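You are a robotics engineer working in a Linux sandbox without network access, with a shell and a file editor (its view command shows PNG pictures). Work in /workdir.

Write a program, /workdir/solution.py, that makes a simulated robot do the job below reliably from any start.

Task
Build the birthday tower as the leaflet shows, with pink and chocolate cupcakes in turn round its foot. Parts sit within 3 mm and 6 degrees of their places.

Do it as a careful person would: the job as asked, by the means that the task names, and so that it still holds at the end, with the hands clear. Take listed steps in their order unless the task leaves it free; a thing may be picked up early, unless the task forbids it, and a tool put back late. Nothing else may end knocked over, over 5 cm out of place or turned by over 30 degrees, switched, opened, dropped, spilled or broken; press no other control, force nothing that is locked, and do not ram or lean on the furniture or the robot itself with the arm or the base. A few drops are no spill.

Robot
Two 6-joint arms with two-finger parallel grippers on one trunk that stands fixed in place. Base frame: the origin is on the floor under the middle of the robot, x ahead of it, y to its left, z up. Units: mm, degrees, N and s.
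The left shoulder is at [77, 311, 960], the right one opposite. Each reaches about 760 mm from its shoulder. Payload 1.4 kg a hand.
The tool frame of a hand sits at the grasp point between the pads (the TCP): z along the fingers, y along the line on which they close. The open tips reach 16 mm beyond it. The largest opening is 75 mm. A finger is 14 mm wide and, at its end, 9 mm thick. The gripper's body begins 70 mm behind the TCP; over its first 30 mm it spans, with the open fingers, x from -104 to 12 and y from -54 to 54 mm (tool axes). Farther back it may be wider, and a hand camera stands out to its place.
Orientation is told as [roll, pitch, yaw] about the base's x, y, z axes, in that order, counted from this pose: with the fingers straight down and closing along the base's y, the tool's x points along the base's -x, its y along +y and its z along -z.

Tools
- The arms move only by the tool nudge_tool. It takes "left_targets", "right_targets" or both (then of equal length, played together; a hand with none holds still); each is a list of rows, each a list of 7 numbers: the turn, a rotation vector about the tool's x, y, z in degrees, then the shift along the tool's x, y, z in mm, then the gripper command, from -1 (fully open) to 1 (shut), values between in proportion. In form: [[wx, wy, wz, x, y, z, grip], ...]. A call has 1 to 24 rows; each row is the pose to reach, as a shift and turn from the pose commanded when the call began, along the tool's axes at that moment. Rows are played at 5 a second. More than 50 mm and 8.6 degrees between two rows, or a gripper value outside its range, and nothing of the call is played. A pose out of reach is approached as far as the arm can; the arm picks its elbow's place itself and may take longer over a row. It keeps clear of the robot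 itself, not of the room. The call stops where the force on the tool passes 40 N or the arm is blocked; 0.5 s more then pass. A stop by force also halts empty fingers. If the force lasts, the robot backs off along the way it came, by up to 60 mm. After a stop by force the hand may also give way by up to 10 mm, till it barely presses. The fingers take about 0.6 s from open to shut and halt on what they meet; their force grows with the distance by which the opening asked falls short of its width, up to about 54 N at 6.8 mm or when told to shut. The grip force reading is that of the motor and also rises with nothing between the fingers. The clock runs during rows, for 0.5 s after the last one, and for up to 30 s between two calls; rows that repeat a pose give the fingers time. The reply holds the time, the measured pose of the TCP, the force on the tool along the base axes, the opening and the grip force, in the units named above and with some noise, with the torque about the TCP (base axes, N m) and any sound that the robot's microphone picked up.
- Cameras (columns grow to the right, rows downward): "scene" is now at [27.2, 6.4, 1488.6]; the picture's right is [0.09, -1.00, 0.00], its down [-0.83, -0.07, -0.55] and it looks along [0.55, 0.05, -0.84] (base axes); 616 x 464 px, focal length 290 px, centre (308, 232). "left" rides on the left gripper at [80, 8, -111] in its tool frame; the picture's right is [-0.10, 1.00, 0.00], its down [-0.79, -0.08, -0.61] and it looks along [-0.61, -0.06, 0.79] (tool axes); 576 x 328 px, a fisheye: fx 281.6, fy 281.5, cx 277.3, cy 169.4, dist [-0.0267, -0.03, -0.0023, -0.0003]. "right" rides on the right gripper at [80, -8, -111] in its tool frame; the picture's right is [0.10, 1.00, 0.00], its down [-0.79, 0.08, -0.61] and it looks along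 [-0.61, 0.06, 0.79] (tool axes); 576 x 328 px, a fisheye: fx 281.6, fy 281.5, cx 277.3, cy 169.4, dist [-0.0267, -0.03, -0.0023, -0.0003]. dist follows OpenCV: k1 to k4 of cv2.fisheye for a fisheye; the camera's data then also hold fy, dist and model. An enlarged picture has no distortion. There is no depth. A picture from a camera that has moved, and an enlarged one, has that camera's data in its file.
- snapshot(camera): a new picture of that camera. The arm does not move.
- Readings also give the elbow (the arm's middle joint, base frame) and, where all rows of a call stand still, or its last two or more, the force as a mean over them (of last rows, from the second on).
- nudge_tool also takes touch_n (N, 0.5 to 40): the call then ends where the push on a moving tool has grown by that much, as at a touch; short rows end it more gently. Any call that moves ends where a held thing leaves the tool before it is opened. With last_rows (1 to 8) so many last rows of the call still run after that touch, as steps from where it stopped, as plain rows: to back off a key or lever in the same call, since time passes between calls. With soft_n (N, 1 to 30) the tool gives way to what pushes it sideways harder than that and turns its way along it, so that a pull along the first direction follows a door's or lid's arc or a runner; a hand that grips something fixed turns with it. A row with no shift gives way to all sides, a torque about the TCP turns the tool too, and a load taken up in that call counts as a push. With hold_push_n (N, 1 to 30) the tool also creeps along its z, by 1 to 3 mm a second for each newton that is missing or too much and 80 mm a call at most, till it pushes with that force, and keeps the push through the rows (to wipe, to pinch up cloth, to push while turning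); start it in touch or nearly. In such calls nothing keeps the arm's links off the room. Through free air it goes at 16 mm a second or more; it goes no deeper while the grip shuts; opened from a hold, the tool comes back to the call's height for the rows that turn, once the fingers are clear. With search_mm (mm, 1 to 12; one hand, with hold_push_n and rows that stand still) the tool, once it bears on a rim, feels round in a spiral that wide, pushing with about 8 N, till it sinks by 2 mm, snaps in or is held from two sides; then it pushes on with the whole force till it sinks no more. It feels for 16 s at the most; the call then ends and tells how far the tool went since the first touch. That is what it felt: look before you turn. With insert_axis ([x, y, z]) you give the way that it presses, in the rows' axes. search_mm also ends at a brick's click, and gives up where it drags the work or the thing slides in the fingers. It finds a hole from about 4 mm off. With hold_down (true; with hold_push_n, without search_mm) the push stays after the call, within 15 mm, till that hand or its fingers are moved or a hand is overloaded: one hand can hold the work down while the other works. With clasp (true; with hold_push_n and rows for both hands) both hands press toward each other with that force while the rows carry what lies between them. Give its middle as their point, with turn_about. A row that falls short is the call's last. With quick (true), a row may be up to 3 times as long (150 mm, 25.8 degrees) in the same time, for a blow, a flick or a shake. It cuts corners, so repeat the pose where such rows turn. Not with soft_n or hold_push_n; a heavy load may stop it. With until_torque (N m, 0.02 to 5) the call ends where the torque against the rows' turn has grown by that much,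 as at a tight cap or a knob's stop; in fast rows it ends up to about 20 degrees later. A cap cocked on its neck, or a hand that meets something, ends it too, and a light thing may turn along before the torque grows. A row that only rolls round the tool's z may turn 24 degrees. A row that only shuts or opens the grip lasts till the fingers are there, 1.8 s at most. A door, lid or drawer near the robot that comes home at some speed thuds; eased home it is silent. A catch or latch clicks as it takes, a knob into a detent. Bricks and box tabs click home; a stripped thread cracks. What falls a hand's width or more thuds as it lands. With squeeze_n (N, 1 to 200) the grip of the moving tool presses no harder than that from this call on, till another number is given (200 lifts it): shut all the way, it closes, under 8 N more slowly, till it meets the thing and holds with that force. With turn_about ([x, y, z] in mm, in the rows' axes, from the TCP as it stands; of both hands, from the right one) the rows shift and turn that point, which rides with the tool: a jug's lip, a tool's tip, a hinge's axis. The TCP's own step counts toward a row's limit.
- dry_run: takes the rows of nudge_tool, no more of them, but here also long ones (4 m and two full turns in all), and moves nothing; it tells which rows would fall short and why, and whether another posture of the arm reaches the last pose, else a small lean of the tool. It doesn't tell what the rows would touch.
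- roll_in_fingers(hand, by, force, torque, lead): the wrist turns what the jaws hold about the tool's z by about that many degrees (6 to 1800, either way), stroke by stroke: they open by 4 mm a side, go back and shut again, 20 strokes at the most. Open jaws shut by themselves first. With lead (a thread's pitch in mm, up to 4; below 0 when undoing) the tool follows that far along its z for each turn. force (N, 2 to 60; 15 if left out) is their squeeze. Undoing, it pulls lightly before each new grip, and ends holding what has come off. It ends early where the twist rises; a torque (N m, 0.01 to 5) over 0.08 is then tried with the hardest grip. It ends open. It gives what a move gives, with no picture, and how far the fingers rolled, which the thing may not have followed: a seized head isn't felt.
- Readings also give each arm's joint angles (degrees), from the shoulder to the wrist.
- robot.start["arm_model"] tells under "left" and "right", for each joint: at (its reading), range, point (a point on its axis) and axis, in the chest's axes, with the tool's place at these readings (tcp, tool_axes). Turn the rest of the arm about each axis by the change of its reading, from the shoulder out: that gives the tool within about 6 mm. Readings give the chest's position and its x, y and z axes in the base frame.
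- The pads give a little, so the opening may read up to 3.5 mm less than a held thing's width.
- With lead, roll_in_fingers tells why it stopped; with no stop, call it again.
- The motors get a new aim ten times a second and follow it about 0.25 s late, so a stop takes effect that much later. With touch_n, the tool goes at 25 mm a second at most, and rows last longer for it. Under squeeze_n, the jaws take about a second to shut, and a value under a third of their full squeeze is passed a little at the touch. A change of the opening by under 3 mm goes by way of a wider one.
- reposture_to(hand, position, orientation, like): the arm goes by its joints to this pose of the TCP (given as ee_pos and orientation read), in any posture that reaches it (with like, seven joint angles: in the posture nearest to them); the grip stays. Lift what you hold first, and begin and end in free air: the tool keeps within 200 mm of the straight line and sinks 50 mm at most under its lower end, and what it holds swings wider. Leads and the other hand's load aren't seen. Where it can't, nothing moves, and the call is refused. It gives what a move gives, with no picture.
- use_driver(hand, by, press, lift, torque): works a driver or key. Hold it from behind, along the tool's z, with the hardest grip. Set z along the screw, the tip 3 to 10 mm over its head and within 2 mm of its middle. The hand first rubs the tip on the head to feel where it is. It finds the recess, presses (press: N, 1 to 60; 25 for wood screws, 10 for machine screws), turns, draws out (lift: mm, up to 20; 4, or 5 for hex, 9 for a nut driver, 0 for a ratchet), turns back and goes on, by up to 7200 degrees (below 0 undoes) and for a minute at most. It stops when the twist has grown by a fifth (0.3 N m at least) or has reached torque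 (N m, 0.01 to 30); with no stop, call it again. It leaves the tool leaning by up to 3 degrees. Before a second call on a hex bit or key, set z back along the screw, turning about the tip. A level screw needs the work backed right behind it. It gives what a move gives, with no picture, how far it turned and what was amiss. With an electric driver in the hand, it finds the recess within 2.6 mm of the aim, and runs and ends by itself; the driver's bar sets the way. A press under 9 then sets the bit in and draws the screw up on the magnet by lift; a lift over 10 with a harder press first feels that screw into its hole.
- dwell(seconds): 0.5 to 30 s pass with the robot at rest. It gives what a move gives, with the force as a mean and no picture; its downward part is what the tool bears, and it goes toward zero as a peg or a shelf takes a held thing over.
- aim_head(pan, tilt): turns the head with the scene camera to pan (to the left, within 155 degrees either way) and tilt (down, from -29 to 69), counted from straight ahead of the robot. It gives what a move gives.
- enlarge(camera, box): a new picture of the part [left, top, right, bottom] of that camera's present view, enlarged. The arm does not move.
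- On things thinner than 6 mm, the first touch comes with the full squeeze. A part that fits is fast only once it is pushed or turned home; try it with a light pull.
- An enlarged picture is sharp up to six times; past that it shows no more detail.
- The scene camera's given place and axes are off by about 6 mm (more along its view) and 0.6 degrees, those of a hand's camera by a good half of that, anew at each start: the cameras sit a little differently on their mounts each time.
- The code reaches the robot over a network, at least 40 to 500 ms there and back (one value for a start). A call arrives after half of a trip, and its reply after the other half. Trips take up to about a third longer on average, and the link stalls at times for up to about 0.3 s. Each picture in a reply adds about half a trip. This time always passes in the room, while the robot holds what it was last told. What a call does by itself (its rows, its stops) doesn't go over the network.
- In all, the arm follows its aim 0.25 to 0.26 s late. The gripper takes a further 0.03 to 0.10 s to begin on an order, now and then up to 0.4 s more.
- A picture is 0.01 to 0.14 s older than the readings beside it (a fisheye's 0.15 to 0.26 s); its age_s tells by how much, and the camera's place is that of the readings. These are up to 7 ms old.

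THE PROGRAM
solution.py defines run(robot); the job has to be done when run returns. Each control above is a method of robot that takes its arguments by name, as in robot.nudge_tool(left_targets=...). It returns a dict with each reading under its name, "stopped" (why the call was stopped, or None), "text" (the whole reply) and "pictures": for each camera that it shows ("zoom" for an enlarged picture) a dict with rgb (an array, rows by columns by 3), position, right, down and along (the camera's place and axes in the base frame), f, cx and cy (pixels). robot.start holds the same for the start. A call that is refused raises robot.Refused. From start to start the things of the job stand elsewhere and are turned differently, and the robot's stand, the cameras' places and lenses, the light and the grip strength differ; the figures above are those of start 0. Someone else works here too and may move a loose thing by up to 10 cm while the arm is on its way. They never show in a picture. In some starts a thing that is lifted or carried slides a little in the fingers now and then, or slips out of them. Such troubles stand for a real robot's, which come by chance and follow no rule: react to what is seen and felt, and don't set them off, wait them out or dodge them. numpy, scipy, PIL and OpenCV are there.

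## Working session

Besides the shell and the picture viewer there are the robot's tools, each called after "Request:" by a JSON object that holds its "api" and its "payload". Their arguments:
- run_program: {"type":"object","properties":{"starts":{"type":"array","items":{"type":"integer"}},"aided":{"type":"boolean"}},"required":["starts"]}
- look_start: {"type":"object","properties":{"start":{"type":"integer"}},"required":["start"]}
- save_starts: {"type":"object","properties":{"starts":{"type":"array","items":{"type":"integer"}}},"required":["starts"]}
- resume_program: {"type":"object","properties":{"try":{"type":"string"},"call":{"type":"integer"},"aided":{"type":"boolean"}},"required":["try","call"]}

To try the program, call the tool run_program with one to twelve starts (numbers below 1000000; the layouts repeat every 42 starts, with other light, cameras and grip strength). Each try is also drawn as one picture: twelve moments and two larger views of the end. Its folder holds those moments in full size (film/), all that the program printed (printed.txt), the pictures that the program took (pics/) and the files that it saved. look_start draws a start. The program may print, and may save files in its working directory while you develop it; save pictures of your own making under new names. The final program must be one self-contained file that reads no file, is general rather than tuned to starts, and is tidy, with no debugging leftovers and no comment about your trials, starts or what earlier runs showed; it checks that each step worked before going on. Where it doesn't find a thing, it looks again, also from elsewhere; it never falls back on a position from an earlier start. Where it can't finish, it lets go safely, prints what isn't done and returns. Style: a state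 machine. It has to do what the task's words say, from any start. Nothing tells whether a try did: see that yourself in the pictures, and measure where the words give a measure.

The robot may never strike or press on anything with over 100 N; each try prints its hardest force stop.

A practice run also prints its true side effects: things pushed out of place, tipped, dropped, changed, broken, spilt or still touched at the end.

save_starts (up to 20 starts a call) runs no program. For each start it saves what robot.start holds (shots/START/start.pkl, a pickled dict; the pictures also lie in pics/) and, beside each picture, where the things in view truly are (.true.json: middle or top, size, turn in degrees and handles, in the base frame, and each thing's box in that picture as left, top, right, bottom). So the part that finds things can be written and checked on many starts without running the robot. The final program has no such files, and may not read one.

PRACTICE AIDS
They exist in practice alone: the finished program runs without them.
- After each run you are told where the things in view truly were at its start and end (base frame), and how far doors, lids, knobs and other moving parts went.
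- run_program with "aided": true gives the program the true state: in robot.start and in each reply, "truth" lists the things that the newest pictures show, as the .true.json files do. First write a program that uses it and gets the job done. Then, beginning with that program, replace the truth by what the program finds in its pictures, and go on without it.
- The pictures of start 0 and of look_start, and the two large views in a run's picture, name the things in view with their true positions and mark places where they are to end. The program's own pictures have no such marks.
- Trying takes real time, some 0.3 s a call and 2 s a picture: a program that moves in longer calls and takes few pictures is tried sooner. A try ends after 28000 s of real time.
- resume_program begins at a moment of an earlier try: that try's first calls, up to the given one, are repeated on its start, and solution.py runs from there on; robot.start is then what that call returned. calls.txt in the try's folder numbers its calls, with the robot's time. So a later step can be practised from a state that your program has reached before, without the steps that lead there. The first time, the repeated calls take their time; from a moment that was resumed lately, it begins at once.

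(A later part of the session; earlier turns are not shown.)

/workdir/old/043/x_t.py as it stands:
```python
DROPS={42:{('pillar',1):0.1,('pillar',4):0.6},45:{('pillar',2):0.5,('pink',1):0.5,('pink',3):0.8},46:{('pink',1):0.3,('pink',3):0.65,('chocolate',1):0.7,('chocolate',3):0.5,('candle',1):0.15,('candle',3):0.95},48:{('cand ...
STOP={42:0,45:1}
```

```bash
cd /workdir; sed -n 361,694p src/g_job.py; cat src/x_dev.py src/x_t.py
```

```text
    def plan_transfer(self, kind):
        """Chooses a part, a seat and a grip that suits both."""
        arm, layout, self.seat = self.arm, self.layout, self.choose_seat(kind)
        fallen = [part for part in layout.loose(kind) if part.fallen]
        parts, seat = (layout.strays(kind) or fallen)[:1] or layout.loose(kind), layout.seat(kind, self.seat)
        if kind is PILLAR and parts[0].fallen and parts[0].pose.R[:, 2] @ (parts[0].pose.p - arm.base) < 0:
            parts[0].pose = parts[0].pose @ Pose(UP * kind.height, rot([180, 0, 0]))

        def blindness(tools, pose, blocks):
            eyes = np.array([backed(tool) @ arm.mount.p for tool in tools])
            return 6 * hiddenness(eyes, pose @ np.outer([0.3, 1, 1.7], kind.middle), blocks)

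        def rate_seating(family):
            if kind.soft and parts[0].fallen:
                return 8, 0.05 * abs(pitch_on(family[0].inv()))
            tools, blocks = [seat @ hold for hold in family], layout.blocks(*layout.strays(kind)[:1])
            room, cost = self.rate_places(kind, tools, blocks)
            cost += blindness(tools, seat, blocks) + 0.2 * abs(pitch_on(family[0].inv()) - kind.pitch)
            return room[(room - cost).argmax()], cost[(room - cost).argmax()]

        def options():
            for family in holds(kind, parts[0].fallen):
                place, extra = rate_seating(family)
                for part in parts:
                    tools, blocks = [part.pose @ hold for hold in family], layout.blocks(part)
                    pick = merit(arm, [[tool, backed(tool), tool + UP * kind.lift] for tool in tools], kind.gaps, blocks)
                    cost = awkwardness(arm, tools) + blindness(tools, part.pose, blocks) + 0.01 * part.pose.p[0]
                    best = (pick - cost).argmax()
                    both = min(pick[best], place)
                    yield both - cost[best] - extra + 3 * min(both, 0), both, family[best], part

        choices = [(*self.plan_cake(0)[0], parts[0])] if kind is CAKE else options()
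        _, room, self.hold, self.part = max(choices, key=lambda choice: choice[0])
        note('plan', kind.name, self.part.pose.p, self.seat, room, pitch_on(self.hold.inv()))
        if room < SQUEEZE:
            self.give_up(f'no grip on a {kind.name} has room')

    def give_up(self, reason):
        """Leaves the chosen part for now; a place that disappoints again and again is not tried any more."""
        self.layout.misses.append(self.part.pose @ self.part.kind.middle)
        raise Setback(reason)

    def take(self, held):
        """Notes that the part is in the hand now, at this pose."""
        self.layout.parts.remove(self.part)
        self.held, self.strikes = held, 0

    def fetch(self):
        """Looks at the part from close by, grips it and lifts it out."""
        arm, part, kind = self.arm, self.part, self.part.kind
        arm.set_gap(kind.gaps[1])
        self.travel(arm, backed(part.pose @ self.hold))
        view = arm.look(part.pose @ kind.middle, 70)
        guesses = sweep(view, kind.model, part.pose, 22, 2, range(-15, 16, 5) if part.fallen else (0,))
        sighting = best_sighting(view, kind.model, guesses, LEANING if part.upset else [8, 8, 3, 0.3, 0.3, 10])
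        note('part', sighting.share, part.pose.step_to(sighting.pose))
        if sighting.share < 0.45:
            self.give_up(f'the {kind.name} is not where it was')
        seen = Pose(sighting.pose.p, part.pose.R @ swing(sighting.pose.R[:, 2] @ part.pose.R).T)
        moved, part.pose = norm(part.pose.step_to(seen)) > 9, seen
        if moved:
            return self.choose
        if kind.soft and not part.upset:
            self.layout.hide(view, self.layout.parts)
            if any(s.share > 0.6 for flavour in (PINK, CHOCOLATE) for s in spot(view, flavour, part.pose.p + grid(80, 4))):
                raise Setback('another cupcake has been put beside it')
        tool = part.pose @ self.hold
        arm.move(backed(tool, 12), tool, speed=70)
        arm.settle(tool, tolerance=1.0)
        arm.set_gap(kind.pinch, kind.squeeze)
        note('gap', arm.gap, arm.pose.step_to(tool))
        if not arm.grips(kind):
            raise Setback(f'the fingers missed the {kind.name}')
        held = arm.pose.inv() @ part.pose
        self.take(held + [0, -(held @ (UP * kind.waist))[1], 0])
        arm.move(arm.pose + UP * kind.lift, speed=50)
        return self.put_back if kind.soft and part.fallen else self.carry

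    def fetch_cake(self):
        """Slips the fingers along the rim of the cake's plate, pinches it and lifts the cake."""
        arm, part, dip = self.arm, self.part, -self.hold.R[2, 2]
        gap = 14 + 60 * dip
        arm.set_gap(gap)
        self.travel(arm, backed(part.pose @ self.hold, CAKE_STANDOFF))
        view = arm.look(arm.pose @ [35, 0, 55], 80)
        sighting = best_sighting(view, cake_model, sweep(view, cake_model, part.pose, 12, 2), [4, 4, 3, 0.3, 0.3, 0.5], (12, 8, 5, 3))
        note('part', sighting.share, part.pose.step_to(sighting.pose))
        if sighting.share < 0.45:
            raise Setback('the cake is not where it was')
        part.pose = Pose(sighting.pose.p, part.pose.R)
        tool = part.pose @ self.hold + UP * -14 * dip
        arm.move(backed(tool, CAKE_STANDOFF - 3), tool, speed=60)
        arm.settle(tool, tolerance=1.2)
        arm.set_gap(0)
        note('closing', arm.gap, tool.step_to(arm.pose))
        if not arm.grips(CAKE):
            raise Setback('the fingers missed the plate')
        self.take(levelled(self.hold).inv())
        arm.load = CAKE_WEIGHT, self.held @ CAKE.middle
        arm.move(tool + UP * 60, speed=30)
        note('lifted', arm.gap, tool.step_to(arm.pose), arm.sag)
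        return self.carry

    def sight_held(self, view):
        """Finds how the part sits in the fingers now; it may have slid or swung between them."""
        arm, kind, tool = self.arm, self.part.kind, self.arm.pose
        if not arm.grips(kind):
            raise Setback(f'the {kind.name} slipped out')
        model = gripped(kind.model, self.held, arm.gap / kind.width if kind.soft else 1)
        axes, droop = np.kron(np.eye(2), tool.R), 4 if kind is CAKE else 0.8

        def slack(slide, turn):
            return axes @ np.diag(np.square([slide, 0.6, slide, droop, turn, droop])) @ axes.T

        sighting = Sighting(view, model, tool, slack(1, 1.5), (12, 8, 5, 3, 2))
        note('held', sighting.share, tool.step_to(sighting.pose) @ axes, arm.gap)
        if sighting.share < 0.75 or norm(sighting.pose.p - tool.p) > 2:
            guesses = sweep(view, model, tool, 16, 2, range(-42, 43, 3), 5, tool.R[:, [2, 0, 1]])
            slid = best_sighting(view, model, guesses + [sighting.pose], slack(3, 4), (12, 8, 5, 3, 2))
            note('slid', slid.share, tool.step_to(slid.pose) @ axes)
            sighting = slid if slid.share > sighting.share + 0.06 else sighting
        if sighting.share < 0.4:
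            raise Setback(f'the {kind.name} is not to be seen in the fingers')
        # The picture tells the part's direction far better than its distance, and slides go downward.
        ray, shift = (tool.p - view.pose.p) / norm(tool.p - view.pose.p), sighting.pose.p - tool.p
        firmness = ray / np.square([1, 1, 1 + norm(np.cross(shift, ray))])
        seen = sighting.pose + -ray * (firmness @ shift) / (firmness @ ray + 0.08)
        note('in hand', tool.step_to(seen))
        self.held = tool.inv() @ seen @ self.held

    def is_askew(self):
        """Whether a cupcake is held so that the hand would have no room, or its camera no view of the ring."""
        return self.part.kind.soft and not 0 < pitch_on(self.held) < 58

    def carry(self):
        """Brings the part over its seat, or over another if that has no room, with the hand on the best side."""
        kind, layout = self.part.kind, self.layout
        if self.is_askew():
            return self.put_back
        for least, index in product((SQUEEZE, 2 * SQUEEZE), sorted(layout.vacant(kind), key=lambda seat: seat != self.seat)):
            seat = layout.seat(kind, index)
            tools = [seat @ upright(0, 0, 0, yaw) @ self.held.inv() for yaw in range(0, 360, 90 if kind is CAKE else 2)]
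            worth, cost = self.rate_places(kind, tools, layout.blocks())
            best = (worth - cost + 3 * np.minimum(worth, 0)).argmax()
            note('carry', worth[best], cost[best])
            if worth[best] > least:
                self.seat = index
                self.travel(self.arm, tools[best] + UP * (kind.plunge + HOVER))
                return self.insert
        raise Setback(f'held like this, the {kind.name} has no room at its seat')

    def sight_seat(self, view):
        """Where the seat is, as a view of the hand's camera shows it."""
        arm, kind, layout = self.arm, self.part.kind, self.layout
        view.cover(kind.hull(arm.pose @ self.held))
        if kind is CANDLE:
            cake = layout.seated(CAKE)[0]
            model = layout.among_seated(cake_model, cake.pose, *layout.seated(PILLAR, PINK, CHOCOLATE, CAKE))
            support = Sighting(view, model, layout.pose(cake), [3, 3, 2, 0.4, 0.4, 3], (12, 8, 5, 3, 2))
            note('cake', support.share, layout.pose(cake).step_to(support.pose))
            support = support.pose
        else:
            support = self.sight_stand(arm, view)
        return arm.eye() @ view.pose.inv() @ support @ Pose(kind.seats[self.seat])

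    def sight_cake(self):
        """Finds the carried cake and the stand under it with the head's camera; returns the seat."""
        arm, tool = self.arm, self.arm.pose
        if not arm.grips(CAKE):
            raise Setback('the cake slipped out')
        view, model = self.scene.look(self.gauge.stand().p + UP * 60, 150), gripped(cake_model, self.held)
        hide_arm(view, arm)
        guesses = sweep(view, model, tool, 16, 2, range(-21, 22, 3))
        sighting = best_sighting(view, model, guesses, [9, 9, 0.05, 2, 2, 9])
        note('above', sighting.share, tool.step_to(sighting.pose))
        if sighting.share < 0.45:
            raise Setback('the cake is not to be seen in the fingers')
        self.held = tool.inv() @ sighting.pose @ self.held
        view.cover(CAKE.hull(tool @ self.held))
        try:
            self.sight_stand(self.scene, view)
        except Setback:
            self.check_pillars()
        return view.pose @ self.scene.eye().inv() @ self.layout.seat(CAKE, 0)

    def check_pillars(self):
        """Looks under the carried cake with the hand's camera, for when the arm hides the stand from the head."""
        view = self.arm.look(self.gauge.stand().p + UP * 60, 110)
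        shares = [Sighting(view, pillar_model, self.layout.pose(pillar), [3, 3, 2, 0.5, 0.5, 3], (12, 8, 5, 3, 2)).share
                  for pillar in self.layout.seated(PILLAR)]
        note('pillars', np.array(shares))
        if np.median(shares) < 0.45:
            raise Setback('the pillars are not where they were')

    def insert(self):
        """Lines the part up with its seat as a camera shows both, and sets it down."""
        arm, kind, bias = self.arm, self.part.kind, ORIGIN
        for detour in (None, None, 180, 0, 90):
            if kind is CAKE:
                seat = self.sight_cake()
            else:
                view = arm.look(arm.pose @ self.held.p, 70)
                self.sight_held(view)
                if self.is_askew():
                    return self.put_back
                before, seat = self.sight_grip(view), self.sight_seat(view)
            pose = arm.pose @ self.held
            note('seat', pose.p - seat.p, pose.tilt)
            turn = seat.R @ rot(UP * 90 * round(wrap(pose.yaw - seat.yaw) / 90)) if kind is CAKE else swing(pose.R[:, 2]) @ pose.R
            target = Pose(seat.p, turn) @ self.held.inv()
            if detour is not None:
                # A cupcake that the rim of its ring has tipped leans toward the ring's middle.
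                tipped = kind.soft and pose.tilt > 4
                bias = bias + 2 * radial(bearing(pose.R[:, 2])) if tipped else 2 * radial(bearing(target.R[:, 2]) + detour)
            aim, tip = target + bias, self.held @ (UP * kind.bodies[0][1])
            arm.move(aim + UP * (kind.plunge + 3), speed=50)
            arm.settle(aim + UP * (kind.plunge + 2.2), tip, 0.7)
            arm.move(aim + UP * (-1 if kind.soft else -3), speed=22, free=False)
            miss = arm.pose @ tip - target @ tip
            note('insert', miss, arm.pose.step_to(target)[3:])
            if miss[2] < 0.45 * kind.plunge and norm(miss[:2]) < 4.5:
                if kind is CAKE:
                    return self.release
                after = self.sight_grip(arm.look(arm.pose @ self.held.p, 70))
                note('grip', before, after)
                if after[0] > before[0] - 0.2 and after[1] - before[1] < 0.35 * kind.plunge:
                    return self.release
            arm.move(arm.pose + UP * (kind.plunge + HOVER - miss[2]), speed=40, free=False)
        raise Setback(f'the {kind.name} does not go into its seat')

    def sight_grip(self, view):
        """How well the held part shows where it should, and how far it has ridden up in the fingers."""
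        kind, tool = self.part.kind, self.arm.pose
        model = gripped(sunk(kind.model), self.held, self.arm.gap / kind.width if kind.soft else 1)
        sighting = Sighting(view, model, tool, [0.7, 0.7, 4, 2, 2, 0.5], (12, 8, 5, 3, 2))
        return sighting.share, (sighting.pose.p - tool.p)[2]

    def let_go(self):
        """Opens the fingers and draws them back; returns where the part was left."""
        arm, kind = self.arm, self.part.kind
        if arm.load:
            arm.load, arm.sag = None, np.zeros(6)
        arm.relax()
        arm.set_gap(kind.gaps[1])
        pose, self.held = arm.pose @ self.held, None
        return pose

    def release(self):
        """Lets go, draws back and checks how the part stands."""
        arm, part, kind, layout = self.arm, self.part, self.part.kind, self.layout
        seat = layout.seat(kind, self.seat)
        pose = seat @ upright(0, 0, 0, 90 * round(wrap(self.let_go().yaw - seat.yaw) / 90))
        part.seat, part.pose = self.seat, self.gauge.stand().inv() @ pose
        layout.parts.append(part)
        arm.move(withdrawn(arm.pose, kind), speed=50)
        view = (self.scene if kind is CAKE else arm).look(pose @ kind.middle, max(70, 1.5 * kind.radius))
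        if kind is CAKE:
            hide_arm(view, arm)
        sighting = Sighting(view, sunk(kind.model) if kind.soft else kind.model, pose, [3, 3, 1.5, 2, 2, 5], (12, 8, 5, 3, 2))
        note('placed', sighting.share, pose.step_to(sighting.pose))
        if sighting.share < 0.55:
            astray = best_sighting(view, kind.model, sweep(view, kind.model, pose + UP * 3, 16, 2), [8, 8, 4, 8, 8, 10])
            note('astray', astray.share, pose.step_to(astray.pose))
            if astray.share > max(sighting.share + 0.15, 0.5) and norm(astray.pose.p - pose.p) > 4:
                print(f'The {kind.name} does not sit in its place and is gripped again.')
                part.seat, part.pose, part.upset = None, astray.pose, True
            elif sighting.share < 0.35:
                raise Setback(f'the {kind.name} is not to be seen in its place')
        return self.choose

    def resting_places(self):
        """Tool poses that set the held part down where it came from or, a cupcake, on a free spot of the tray."""
        part, held = self.part, self.held
        if part.kind is CAKE:
            return [part.pose @ self.hold]
        if not part.kind.soft:
            return [part.pose @ upright(0, 0, 0, yaw) @ held.inv() for yaw in range(0, 360, 10)]
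        # Set down with a lean, a cupcake rights itself.
        pitch, blocks = np.clip(pitch_on(held), -30, 48), self.layout.blocks()
        rise = 17 * abs(np.sin(np.radians(pitch_on(held) - pitch)))
        spots = sorted(self.layout.spots, key=lambda spot: -clearance(np.r_[spot + UP * 50, 20][None], blocks))
        return [Pose(spot + UP * rise, lean(bearing(spot - self.arm.base) + twist, pitch)) @ Pose(-held.p)
                for spot in spots[:len(spots) - len(self.layout.loose(PINK, CHOCOLATE))] for twist in range(-60, 61, 10)]

    def put_back(self):
        """Sets the part in the hand down, to be gripped anew."""
        arm, part, kind, tools = self.arm, self.part, self.part.kind, self.resting_places()
        worth = merit(arm, [[tool, withdrawn(tool, kind), tool + UP * kind.lift] for tool in tools], kind.gaps, self.layout.blocks())
        tool = tools[(worth - awkwardness(arm, tools) - [0.01 * norm(tool.p - arm.base) for tool in tools]).argmax()]
        note('put back', tool.p, worth.max())
        self.travel(arm, tool + UP * max(kind.lift, 30))
        arm.move(tool + UP * (kind.plunge + 3), speed=50)
        with suppress(Setback):
            arm.settle(tool + UP * (kind.plunge + 2))
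            arm.move(tool + -UP, speed=22, free=False)
        part.pose = self.let_go()
        self.layout.parts.append(part)
        arm.move(withdrawn(arm.pose, kind), speed=50)
        return self.survey

    def recover(self):
        """Backs the hand out of the work, with what it still holds, so that all can be looked at anew."""
        arm = self.arm
        if self.held:
            arm.read(self.robot.dwell(seconds=1))
            if not arm.grips(self.part.kind):
                self.held = arm.load = None
        if arm and arm not in self.parked:
            arm.shunned.append(arm.pose)
            if not self.held:
                arm.set_gap(min(arm.gap + 14, arm.OPENING))
            at_plate = abs(arm.pose.R[2, 1]) > 0.7 and not self.held
            arm.move(withdrawn(arm.pose, CAKE) if at_plate else arm.pose + UP * 25, speed=50)
        self.strikes += 1
        if self.held and self.strikes % 2 == 0:
            return self.put_back
        return self.carry if self.held and self.part.kind is CAKE else self.survey

    def finish(self):
        """Sets down what is still held, clears the hands and tells what isn't done."""
        for arm in 2 * list(self.arms.values()):
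            with suppress(Setback, self.robot.Refused):
                if self.held:
                    self.put_back()
                self.park(arm)
        for kind in STEPS:
            if self.layout.vacant(kind):
                print(f'Not done: {len(self.layout.vacant(kind))} of {len(kind.seats)} ({kind.name}) not in place.')
        if not any(map(self.layout.vacant, STEPS)):
            print('The tower is built.')


def run(robot):
    Job(robot).run()


# ---- development hooks
import pickle,time,traceback,io,os
NOTES=open('notes.txt','w');CALLS=[0,0.];T0=time.time();RESUME=None;VERBOSE=None
def note(*a): print(CALLS[0],'%.0f'%CALLS[1],*[np.round(x,2) if isinstance(x,(np.ndarray,float)) else x for x in a],file=NOTES,flush=True)
np.set_printoptions(precision=2,suppress=True,linewidth=220,legacy='1.25')
VIEWS=[];JOB=[None];STATES={}
def freeze(o,memo):
    if isinstance(o,Kind):return ('kind',o.name)
    if isinstance(o,_Spy):return ('robot',)
    if callable(o) and hasattr(o,'__self__'):return ('state',o.__name__)
    if isinstance(o,dict):return ('dict',[(freeze(k,memo),freeze(v,memo)) for k,v in o.items()]) if 'rgb' not in o else ('lens',{**o,'rgb':o['rgb'].shape})
    if isinstance(o,(list,tuple,set)):return (type(o).__name__,[freeze(v,memo) for v in o])
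    if type(o).__name__ in globals() and isinstance(globals()[type(o).__name__],type) and hasattr(o,'__dict__'):
        if id(o) in memo:return ('ref',id(o))
        memo[id(o)]=o;return ('obj',type(o).__name__,id(o),{k:freeze(v,memo) for k,v in o.__dict__.items()})
    if isinstance(o,cycle):return ("raw",None)
    return ('raw',o.copy() if isinstance(o,np.ndarray) else o)
def thaw(t,memo,robot):
    k=t[0]
    if k=='kind':return next(x for x in (PILLAR,PINK,CHOCOLATE,CAKE,CANDLE) if x.name==t[1])
    if k=='robot':return robot
    if k=='state':return getattr(memo['job'],t[1])
    if k=='dict':return {thaw(a,memo,robot):thaw(b,memo,robot) for a,b in t[1]}
    if k=='lens':return {**t[1],'rgb':np.zeros(t[1]['rgb'],'u1')}
    if k in('list','tuple','set'):return {'list':list,'tuple':tuple,'set':set}[k](thaw(v,memo,robot) for v in t[1])
    if k=='ref':return memo[t[1]]
    if k=='obj':
        o=memo[t[2]]=object.__new__(globals()[t[1]]);memo.setdefault('job',o)
        for a,v in t[3].items():setattr(o,a,thaw(v,memo,robot))
        return o
    return t[1].copy() if isinstance(t[1],np.ndarray) else t[1]
def restore(run,call,robot=None,index=0):
    name,t=pickle.load(open(f'/workdir/runs/{run}/states.pkl','rb'))[call][index];j=thaw(t,{},robot);return j,name
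def mark(job,state):
    note('STATE',state.__name__);STATES.setdefault(CALLS[0],[]).append((state.__name__,freeze(job,{})))
def dump():
    pickle.dump(STATES,open('states.pkl','wb'));pickle.dump(VIEWS,open('views.pkl','wb'))
def _keep(self,v,tag):
    j=JOB[0]
    VIEWS.append(dict(cam=self.name,call=CALLS[0],pose=(v.pose.p,v.pose.R),cast=self.cast,tag=tag,lens={**v.lens,'rgb':cv2.imencode('.png' if tag!='pano' else '.jpg',np.clip(v.lens['rgb'],0,255).astype('u1'))[1]},job=freeze(j,{})))
    return v
_look=Camera.look;_pano=Camera.panorama
Camera.look=lambda self,*a,**k:_keep(self,_look(self,*a,**k),'')
Camera.panorama=lambda self,*a,**k:_keep(self,_pano(self,*a,**k),'pano')
class _Spy:
    def __init__(s,r):s.r=r;s.start=r.start;s.Refused=r.Refused
    def __getattr__(s,n):
        f=getattr(s.r,n)
        def g(**k):
            r=f(**k);CALLS[0]+=1;CALLS[1]=r.get('time',CALLS[1]);s.last=r
            for line in r.get('text','').split('\n'):
                if line and not line.startswith(('time','left_','right_','chest ','head pan','left joints allow','right joints allow','taken')) and 'times; it has' not in line:note('TEXT',line[:300])
            if r.get('stopped'):note('STOPPED',r['stopped'])
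            if VERBOSE and n=='nudge_tool':note(' '.join(l for l in r['text'].split('\n') if l.startswith(VERBOSE)))
            return r
        return g
_settle=Arm.settle
def _settle2(self,goal,point=ORIGIN,*a,**k):
    n=CALLS[0];e=goal@point-self.pose@point;_settle(self,goal,point,*a,**k);note('  settle',CALLS[0]-n,e,goal@point-self.pose@point,self.pose.step_to(goal)[3:])
Arm.settle=_settle2
DROPS={};COUNT={};STOP={}
START=int(os.getcwd().split('start')[-1]) if 'start' in os.getcwd() else -1
_send=Arm.send;_carry=Job.carry;_choose=Job.choose;DROP=[None]
def carry(self):
    k=self.part.kind.name.split()[0];COUNT[k]=COUNT.get(k,0)+1;DROP[0]=DROPS.get(START,{}).get((k,COUNT[k]))
    return _carry(self)
def choose(self):
    if START in STOP and not self.layout.vacant(STEPS[STOP[START]]):return None
    return _choose(self)
Job.carry=carry;Job.choose=choose
def _send2(self,aims):
    if DROP[0] is None:return _send(self,aims)
    f,DROP[0]=DROP[0],None;k=JOB[0].part.kind
    _send(self,aims[:max(1,int(f*len(aims)))]);note('DROP',k.name,self.pose.p)
    self.set_gap(k.width+10);self.robot.dwell(seconds=0.5);self.set_gap(k.pinch,k.squeeze)
    raise Setback('emulated slip')
Arm.send=_send2
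def run(robot):
    note(os.getcwd(),START)
    spy=_Spy(robot);first=None
    if RESUME:
        JOB[0],name=restore(RESUME[0],RESUME[1],spy,*RESUME[2:]);CALLS[0]=RESUME[1];first=getattr(JOB[0],name)
        if 'patch' in globals():patch(JOB[0])
        for arm in JOB[0].arms.values():
            if arm.name+'_ee_pos' in robot.start:arm.read(robot.start)
    else:JOB[0]=Job(spy)
    try:
        if 'experiment' in globals():experiment(JOB[0])
        else:JOB[0].run(first)
    except Exception:note(traceback.format_exc());raise
    finally:dump()
    note('real',time.time()-T0,'cpu',time.process_time())
DROPS={42:{('pillar',1):0.35,('pillar',4):0.7},45:{('pink',1):0.3,('pink',4):0.55,('chocolate',1):0.4},46:{('pink',2):0.6,('candle',1):0.3,('candle',3):0.7},48:{('cake',1):0.5,('candle',2):0.9}}
STOP={42:0,45:2}
```

```bash
cd /workdir; cat src/e_find.py src/f_space.py
```

```text
# ---------------------------------------------------------------- finding things

STANDING = [8, 8, 1.0, 0.2, 0.2, 10]        # slack of a thing that stands on a known level
LEANING = [8, 8, 2.0, 3, 3, 10]             # and of one that has come down anyhow
WORKSPACE = grid(640, 4) + [500, -30, 0]
WORKSPACE = WORKSPACE[abs(WORKSPACE[:, 0] - 500) < 290]


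def peaks(places, scores, least, apart, count):
    """Indices of the best places that lie some way from each other."""
    scores, chosen = scores.copy(), []
    while len(chosen) < count and (scores > least).any():
        chosen.append(scores.argmax())
        scores[norm(places - places[chosen[-1]], axis=1) < apart] = 0
    return chosen


def colour_share(view, colour, places, marks):
    """For each place, the share of these points round it that show the colour."""
    return np.mean([sample(view.colours[colour], pixels) * view.shows(pixels)
                    for mark in marks for pixels in [view.project(places + mark)]], 0)


def best_sighting(view, model, guesses, slack, reaches=(8, 5, 3, 2)):
    return max((Sighting(view, model, guess, slack, reaches) for guess in guesses), key=lambda s: s.share)


def distinct(view, kind, sightings):
    """The good sightings, best first, less those that are the same thing seen in another way."""
    kept, pixels = [], []
    for sighting in sorted(sightings, key=lambda s: -s.share):
        middle = sighting.pose @ kind.middle
        apart = max(1.3 * kind.radius, 16) * view.scale(middle)
        if sighting.share > 0.5 and all(norm(view.project(middle) - pixel) > apart for pixel in pixels):
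            kept.append(sighting)
            pixels.append(view.project(middle))
    return kept


def spot(view, kind, places, fallen=False):
    """Sightings of the parts of a kind that stand, or lie, near any of these places."""
    posture, ring = kind.lying if fallen else Pose(), radial(np.arange(0, 360, 30))
    turns = range(0, 360, 12) if fallen else range(0, 90, 9) if kind is CAKE else (0,)
    marks = posture @ kind.marks.mean(0) + kind.radius / 3 * ring if fallen else kind.marks
    scores = colour_share(view, kind.colour, places, marks)
    places, scores = places[scores > 0.2], scores[scores > 0.2]
    scores -= colour_share(view, kind.colour, places, UP * (posture @ kind.middle) + (1.5 * kind.radius + 8) * ring)
    found, model = [], gripped(kind.model, posture)
    for index in peaks(places, scores, 0.15, max(kind.radius, 12), 4 + 4 * len(kind.seats)):
        guesses = sweep(view, model, Pose(places[index]), 9 + 0.25 * kind.radius, 2, turns, 2)
        found.append(best_sighting(view, model, guesses, LEANING if fallen else STANDING))
        found[-1].pose = found[-1].pose @ posture
    return distinct(view, kind, found)


def spot_stand(view, model, yaw, doubt):
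    """The stand anywhere on the table, turned within `doubt` of `yaw`; or None."""
    places, ring = WORKSPACE + UP * DECK, radial(np.arange(0, 360, 15))
    scores = colour_share(view, 'blue', places, 122 * ring) - colour_share(view, 'blue', places, 140 * ring)
    guesses = [guess for index in peaks(places, scores, 0.2, 100, 2) for half in (-doubt, 0)
               for guess in sweep(view, model, upright(*places[index], yaw + half), 8, 2, range(0, doubt, 3), 1)]
    sighting = guesses and best_sighting(view, model, guesses, [20, 20, 10, 0.7, 0.7, 10], (8, 6, 4, 3, 2))
    return sighting if sighting and sighting.share > 0.5 else None


# ---------------------------------------------------------------- room to move

# The hand as balls (x, y, z, radius) in the tool's frame; a finger's y is counted from its pad.
FINGER_BALLS = np.array([[x, r, z, r] for x, z, r in [
    (4.5, 13.5, 3), (-1, 13.5, 3), (4, 6, 3.7), (-6, 6, 3.5), (3, -2, 4.3), (-6, -2, 4.3), (-16, -2, 3.5),
    (1, -12, 6), (-12, -12, 6), (-25, -14, 5), (-1, -24, 8.5), (-18, -26, 8.5), (-36, -28, 7), (-5, -40, 12.5),
    (-30, -42, 12.5), (-55, -48, 12.5), (-5, -56, 12.5), (-30, -56, 12.5), (-78, -50, 12.5), (-26, -14, 3),
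    (-36, -24, 3), (-46, -34, 4), (-57, -38, 4), (-68, -39, 4), (-79, -40, 4)]])
BODY_BALLS = np.array([[x, y, -74, 12] for x in (-92, -69, -46, -23, 0) for y in (-28, 0, 28)] + [
    [-44, 0, -104, 29], [-44, 0, -132, 29], [-44, 0, -166, 33], [-88, 0, -98, 18],
    [88, 0, -122, 23], [58, 0, -120, 12], [30, 0, -120, 12]], float)


def hand_balls(gaps):
    """The hand with its fingers at one opening or at several."""
    finger = np.concatenate([FINGER_BALLS + [0, gap / 2, 0, 0] for gap in np.atleast_1d(gaps)])
    return np.r_[finger, finger * [1, -1, 1, 1], BODY_BALLS]


def block(centre, radius, bottom, top, half=(0, 0), yaw=0.0):
    """An upright obstacle: a rectangle of the given half sides, widened all round by `radius`."""
    return [*centre[:2], *radial(yaw)[:2], *half, radius, bottom, top]


ROBOT_BODY = [block([-40, 0], 0, 0, 858, (200, 700)), block([60, 300], 62, 0, 1040), block([60, -300], 62, 0, 1040)]
FAR = 45.0      # distances beyond this don't matter


def clearance(balls, blocks):
    """The least distance from each set of balls to any block."""
    X, Y, Z, size = balls.reshape(-1, 4).T.copy()
    least, bottoms = np.full(len(X), FAR), Z - size - FAR
    for x, y, c, s, length, width, radius, bottom, top in blocks:
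        near = np.flatnonzero((bottoms < top) & (abs(Y - y) < size + (FAR + length + width + radius)))
        dx, dy, z = X[near] - x, Y[near] - y, Z[near]
        aside = np.hypot(np.maximum(abs(c * dx + s * dy) - length, 0),
                         np.maximum(abs(c * dy - s * dx) - width, 0)) - radius
        above = np.maximum(z - top, bottom - z)
        apart = np.hypot(np.maximum(aside, 0), np.maximum(above, 0)) + np.minimum(np.maximum(aside, above), 0)
        least[near] = np.minimum(least[near], apart - size[near])
    return least.reshape(balls.shape[:-1]).min(-1)


def assess(arm, p, R, balls, blocks):
    """For arrays of tool poses: the millimetres to the nearest obstacle and the degrees to a limit."""
    joints, room = arm.solve(p, R)
    centres = np.concatenate([p[..., None, :] + balls[:, :3] @ R.swapaxes(-1, -2),
                              arm.kinematics.wrist_points(joints, p, R)], -2)
    radii = np.broadcast_to(np.r_[balls[:, 3], 38, 40][:, None], (*centres.shape[:-1], 1))
    balls = np.concatenate([centres, radii], -1)
    return np.minimum(clearance(balls, blocks), clearance(balls[..., :-2, :], ROBOT_BODY)), room


def merit(arm, stations, gaps, blocks):
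    """How comfortable the worst pose in each row of stations is; below zero it won't do."""
    p, R = np.array([[s.p for s in row] for row in stations]), np.array([[s.R for s in row] for row in stations])
    worth = arm.solve(p, R)[1].min(1) - 3
    reached = worth > 0
    clear = assess(arm, p[reached], R[reached], hand_balls(gaps), blocks)[0].min(1)
    worth[reached] = np.minimum(worth[reached], clear - 2)
    return np.minimum(worth, 8)


def hiddenness(eyes, points, blocks):
    """For each eye, the share of the points that something hides from it."""
    lines = points[:, None] + (eyes[:, None, None] - points[:, None]) * np.linspace(0.1, 0.8, 12)[:, None]
    return (clearance(np.concatenate([lines, np.full((*lines.shape[:-1], 1), 5.0)], -1), blocks) < 0).mean(1)


def forearm_gap(arm, tool, eye, point):
    """How near the forearm comes to a line of sight with the tool at this pose."""
    offsets = np.linspace(*arm.kinematics.chain(arm.kinematics.joints(tool))[1][2:4], 8) - eye
    return norm(np.cross(offsets, point - eye), axis=1).min() / norm(point - eye)


def hide_arm(view, arm):
    """Marks what an arm hides in a view from the head."""
    corners, points = np.array(list(product((-0.85, 0.85), repeat=3))), arm.kinematics.chain(arm.joints())[1]
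    for link in (points[2:4], points[3:]):
        view.cover(np.concatenate([point + 45 * corners for point in link]))
    for *centre, radius in hand_balls(arm.gap):
        view.cover(arm.pose @ (centre + radius * corners))


def route(arm, goal, balls, blocks):
    """The shortest clear way to a pose, by way of up to two raised or drawn-in poses, and its margin."""
    start = arm.pose
    ends = np.array([start.p, goal.p])
    slack = assess(arm, ends, np.array([start.R, goal.R]), balls, blocks)[0] - 1.5
    least_room = min(3, arm.solve(start.p, start.R)[1] - 1)

    @cache
    def is_clear(first, second, margin):
        p, R = between(first, second, np.linspace(0, 1, int(norm(second.p - first.p) / 12) + 6))
        needed = np.minimum((slack + max(margin - 8, 0) / 48 * norm(p[:, None] - ends, axis=2)).min(1), margin)
        joints, room = arm.solve(p, R)
        return (room.min() > least_room and abs(np.diff(joints, axis=0)).max() < 45
                and (assess(arm, p, R, balls, blocks)[0] > needed).all())

    def vias(pose):
        inward = radial(bearing(arm.base - pose.p))
        return [pose + (UP * rise + inward * pull) for rise in (0, 30, 60, 100, 150, 200) for pull in (0, 50, 110)]

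    def length(way):
        return sum(norm(b.p - a.p) for a, b in zip(way, way[1:]))

    def by_joints(way):
        joints = np.linspace(*(arm.solve(pose.p, pose.R)[0] for pose in way[1:3]), 6)[1:-1]
        return [*way[:2], *(arm.shoulder() @ arm.kinematics.tool(q) for q in joints), *way[2:]]

    ways = sorted(([start, a, b, goal] for a, b in product(vias(start), vias(goal))), key=length)
    for margin, shape in ((20, list), (10, list), (10, by_joints), (4, list), (4, by_joints), (1.5, list)):
        for way in ways:
            if is_clear(*way[:2], margin) and is_clear(*way[2:], margin):
                way = shape(way)
                if all(is_clear(*leg, margin) for leg in zip(way[1:-2], way[2:])):
                    return way[1:], margin
    arm.shunned.append(goal)
    raise Setback(f'the {arm.name} arm finds no clear way')


# ---------------------------------------------------------------- what stands on the table

@dataclass(eq=False)
class Part:
    kind: Kind
    pose: Pose              # in the base frame while it is loose, in the stand's once it is seated
    seat: int = None
    upset: bool = False     # it has come down somewhere by accident

    @property
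    def fallen(self):
        return self.pose.tilt > 45

    def balls(self, held):
        """Balls that fill it, in the frame of the tool that holds it."""
        balls = []
        for radius, bottom, top in self.kind.bodies:
            size = min(radius, max((top - bottom) / 2, 4))
            ring = (radius - size) * radial(np.arange(0, 360, 360 if radius == size else 20))
            for height in np.linspace(bottom + size, top - size, int((top - bottom) / size / 2) + 1):
                balls += [[*point, size] for point in held @ (ring + UP * height)]
        return np.array(balls)

    def blocks(self, pose):
        if pose.tilt > 15:
            return [block([x, y], size, z - size, z + size) for x, y, z, size in self.balls(pose)]
        return [block(pose @ (UP * (low + high) / 2), radius, pose.p[2] + low, pose.p[2] + high)
                for radius, low, high in self.kind.bodies]


class Layout:
    """The parts, the stand and the things round them, as last seen."""

    def __init__(self, gauge):
        self.gauge, self.parts, self.fixtures, self.front = gauge, [], {}, None
        self.spots = []         # where the cupcakes stood at first
        self.misses = []        # where a part seemed to be, but was not found or had no room for a grip

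    def loose(self, *kinds):
        return [part for part in self.parts if part.kind in kinds and part.seat is None]

    def seated(self, *kinds):
        return [part for part in self.parts if part.kind in kinds and part.seat is not None]

    def vacant(self, kind):
        return sorted(set(range(len(kind.seats))) - {part.seat for part in self.seated(kind)})

    def strays(self, *kinds):
        """The loose parts that are on the stand."""
        return [part for part in self.loose(*kinds) if norm((part.pose.p - self.gauge.stand().p)[:2]) < STAND_RADIUS]

    def pose(self, part):
        return part.pose if part.seat is None else self.gauge.stand() @ part.pose

    def seat(self, kind, index):
        support = self.pose(self.seated(CAKE)[0]) if kind is CANDLE else self.gauge.stand()
        return support @ Pose(kind.seats[index])

    def surroundings(self, *without):
        """All that is in the way apart from the stand and what is seated on it."""
        return [block(ORIGIN, 2000, 0, TABLE), *(entry for entries in self.fixtures.values() for entry in entries),
                *(entry for part in self.loose(*STEPS) if part not in without for entry in part.blocks(part.pose))]

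    def blocks(self, *without):
        stand = self.gauge.stand()
        return [*self.surroundings(*without), block(stand.p, STAND_RADIUS, TABLE, DECK),
                *(block(peg, 4.3, DECK, DECK + PEG_HEIGHT) for peg in stand @ PEGS[self.vacant(PILLAR)]),
                *(entry for part in self.seated(*STEPS) for entry in part.blocks(self.pose(part)))]

    def airspace(self):
        """The blocks to keep clear of on the way: a cupcake may have been moved to anywhere on its tray."""
        tray = [[*entry[:-1], PINK.rest + PINK.height] for entry in self.fixtures['tray']]
        return self.blocks() + tray * bool(self.loose(PINK, CHOCOLATE))

    def floor(self):
        """Points all over the surfaces on which a part may come down."""
        places, stand = WORKSPACE + UP * TABLE, block(self.gauge.stand().p, STAND_RADIUS, TABLE, DECK)
        balls = np.c_[places + UP * 2, np.ones(len(places))][:, None]
        for top in (self.fixtures['tray'][0], self.fixtures['rack'][0], stand):
            places[clearance(balls, [top]) < 0, 2] = top[-1]
        places = places[clearance(balls, self.fixtures['leaflet']) > 0]
        return np.concatenate([places, *(self.pose(cake) @ (grid(48, 4) + UP * 63) for cake in self.seated(CAKE))])

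    def is_new(self, point):
        """Whether a part seen at this point is neither a known one nor one that could not be taken up."""
        known = [entry for part in self.parts for entry in part.blocks(self.pose(part))]
        return clearance(np.r_[point, 1][None], known) > 0 and sum(norm(point - miss) < 25 for miss in self.misses) < 3

    def hide(self, view, parts):
        """Marks what these parts hide in a view."""
        for part in parts:
            view.cover(part.kind.hull(self.pose(part)))

    def among_seated(self, model, pose=Pose(), *without):
        """A model at this pose on the stand, less what the seated parts hide of it."""
        return shaded(model, [[x, y, radius, z + low, z + high] for part in self.seated(*STEPS) if part not in without
                              for x, y, z in [pose.inv() @ part.pose.p] for radius, low, high in part.kind.bodies])

    def is_gone(self, view, part):
        """Whether a view shows the seat of a seated part, but not the part."""
        pose, bare = self.pose(part), sunk(part.kind.model) if part.kind.soft else part.kind.model
        model, eye = self.among_seated(bare, part.pose, part), pose.inv() @ view.pose.p
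        whole, shown = (sum(len(edge[1]) for edge in edges(eye)) for edges in (bare, model))
        if shown < 0.5 * whole:
            return False
        sighting = Sighting(view, model, pose, [2.5, 2.5, 1, 1, 1, 3], (8, 6, 4, 3, 2))
        note('seated', part.kind.name, sighting.share, pose.step_to(sighting.pose))
        return sighting.share < 0.35

    def note_fixtures(self, view, room):
        """Places the rack, the tray and the riser under their parts, and marks what else is near."""
        pillars, candles, (cake,), cupcakes = (np.array([part.pose.p for part in self.loose(*kinds)])
                                               for kinds in ([PILLAR], [CANDLE], [CAKE], [PINK, CHOCOLATE]))
        rack = upright(*(pillars.mean(0) + candles.mean(0)) / 2, bearing(pillars.mean(0) - candles.mean(0)))
        tray = upright(*cupcakes.mean(0), bearing(np.linalg.svd(cupcakes - cupcakes.mean(0))[2][0]))
        stand, light = self.gauge.stand(), view.tints['light']
        self.front, self.spots = min(candles[:, 0].min(), cupcakes[:, 0].min()) - 25, cupcakes
        view.cover(rack @ np.array(list(product((-48, 48), (-103, 103), (-22, 0)))))
        view.cover(tray @ np.array(list(product((-180, 180), (-105, 105), [0]))))
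        view.cover(stand @ (STAND_RADIUS * radial(np.arange(0, 360, 15))))
        view.cover(CAKE.hull(upright(*cake[:2], TABLE)))
        self.hide(view, self.parts)
        view.covered = cv2.dilate(view.covered, np.ones((27, 27)))
        # To the right of the cake stand other people's things: they are tinted or dark.
        cells = grid(360, 14) + [*cake[:2], TABLE + 5]
        cells = cells[(cells[:, 1] < cake[1] - 90) & (cells[:, 0] > self.front + 25)]
        pixels = view.project(cells)
        shade, tint = (sample(cv2.blur(image, (5, 5)), pixels) for image in (
            light, np.hypot(view.tints['blue'], 1.5 * view.tints['rosy'])))
        clutter = cells[view.shows(pixels) & ((tint > 0.11) | (shade < np.median(shade) - 0.8))]
        # Behind the stand, the first sharp edges are those of the leaflet's foot.
        lanes = np.array(list(product(range(-300, 301, 10), range(110, 400, 4))))[:, ::-1].reshape(61, -1, 2)
        lanes = np.dstack([lanes + stand.p[:2], np.full(lanes.shape[:2], TABLE)])
        pixels = view.project(lanes)
        sharp = view.shows(pixels) & (sample(cv2.blur(abs(light - cv2.blur(light, (9, 9))), (7, 7)), pixels) > 0.03)
        depths = median_filter(np.where(sharp, lanes[..., 0], np.inf).min(1), 5)
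        # The higher table on the left has a blue cloth near its corner.
        cells = grid(400, 10) + [800, 650, COUNTER]
        cloth = cells[(cells[:, 1] > cupcakes[:, 1].max() + 70) & (colour_share(room, 'blue', cells, grid(40, 10)) > 0.55)]
        corners = cloth[cloth.sum(1).argsort()[:1]] - [70, 100, 0]
        self.fixtures = {
            'rack': [block(rack.p, 0, TABLE, DECK, (45, 100), rack.yaw)]
                    + [block(peg, 4.5, DECK, DECK + PEG_HEIGHT) for peg in pillars],
            'tray': [block(tray.p, 0, TABLE, TABLE + 4.5, (162, 90), tray.yaw)],
            'riser': [block(cake, 36, TABLE, RISER), block(cake, 50, TABLE, TABLE + 4)],
            'leaflet': [block([x + 40, y], 0, TABLE, 1000, (40, 20))
                        for x, y in zip(depths[::3], lanes[::3, 0, 1]) if x < 900],
            'counter': [block(corner + 300, 0, 0, COUNTER, (300, 300)) for corner in corners],
            'clutter': [block(cell, 10, TABLE, TABLE + 160) for cell in clutter]}

    def berth(self):
        """Where the stand is best within reach of both arms, on the table and clear of the rest."""
        here = self.gauge.stand().p * [1, 1, 0]
        places = here + grid(160, 10)
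        places = places[places[:, 0] >= min(self.front + 110, here[0])]
        others = self.fixtures['rack'] + self.fixtures['tray'] + self.fixtures['riser'] + [
            block(part.pose.p, part.kind.radius, 0, 0) for part in self.loose(*STEPS)]
        way = here + (places - here)[:, None] * np.linspace(0, 1, 6)[:, None]
        balls = np.concatenate([way, np.full((*way.shape[:2], 1), STAND_RADIUS)], -1)
        clear = clearance(balls[:, :, None], [[*entry[:7], -1, 1] for entry in others])
        cost = norm(places - [440, 0, 0], axis=1) + 4 * np.maximum(28 - clear[:, -1], 0)
        cost += 1000 * (clear.min(1) < min(clear[0, 0] - 2, 15))
        return places[cost.argmin()] + UP * DECK
```

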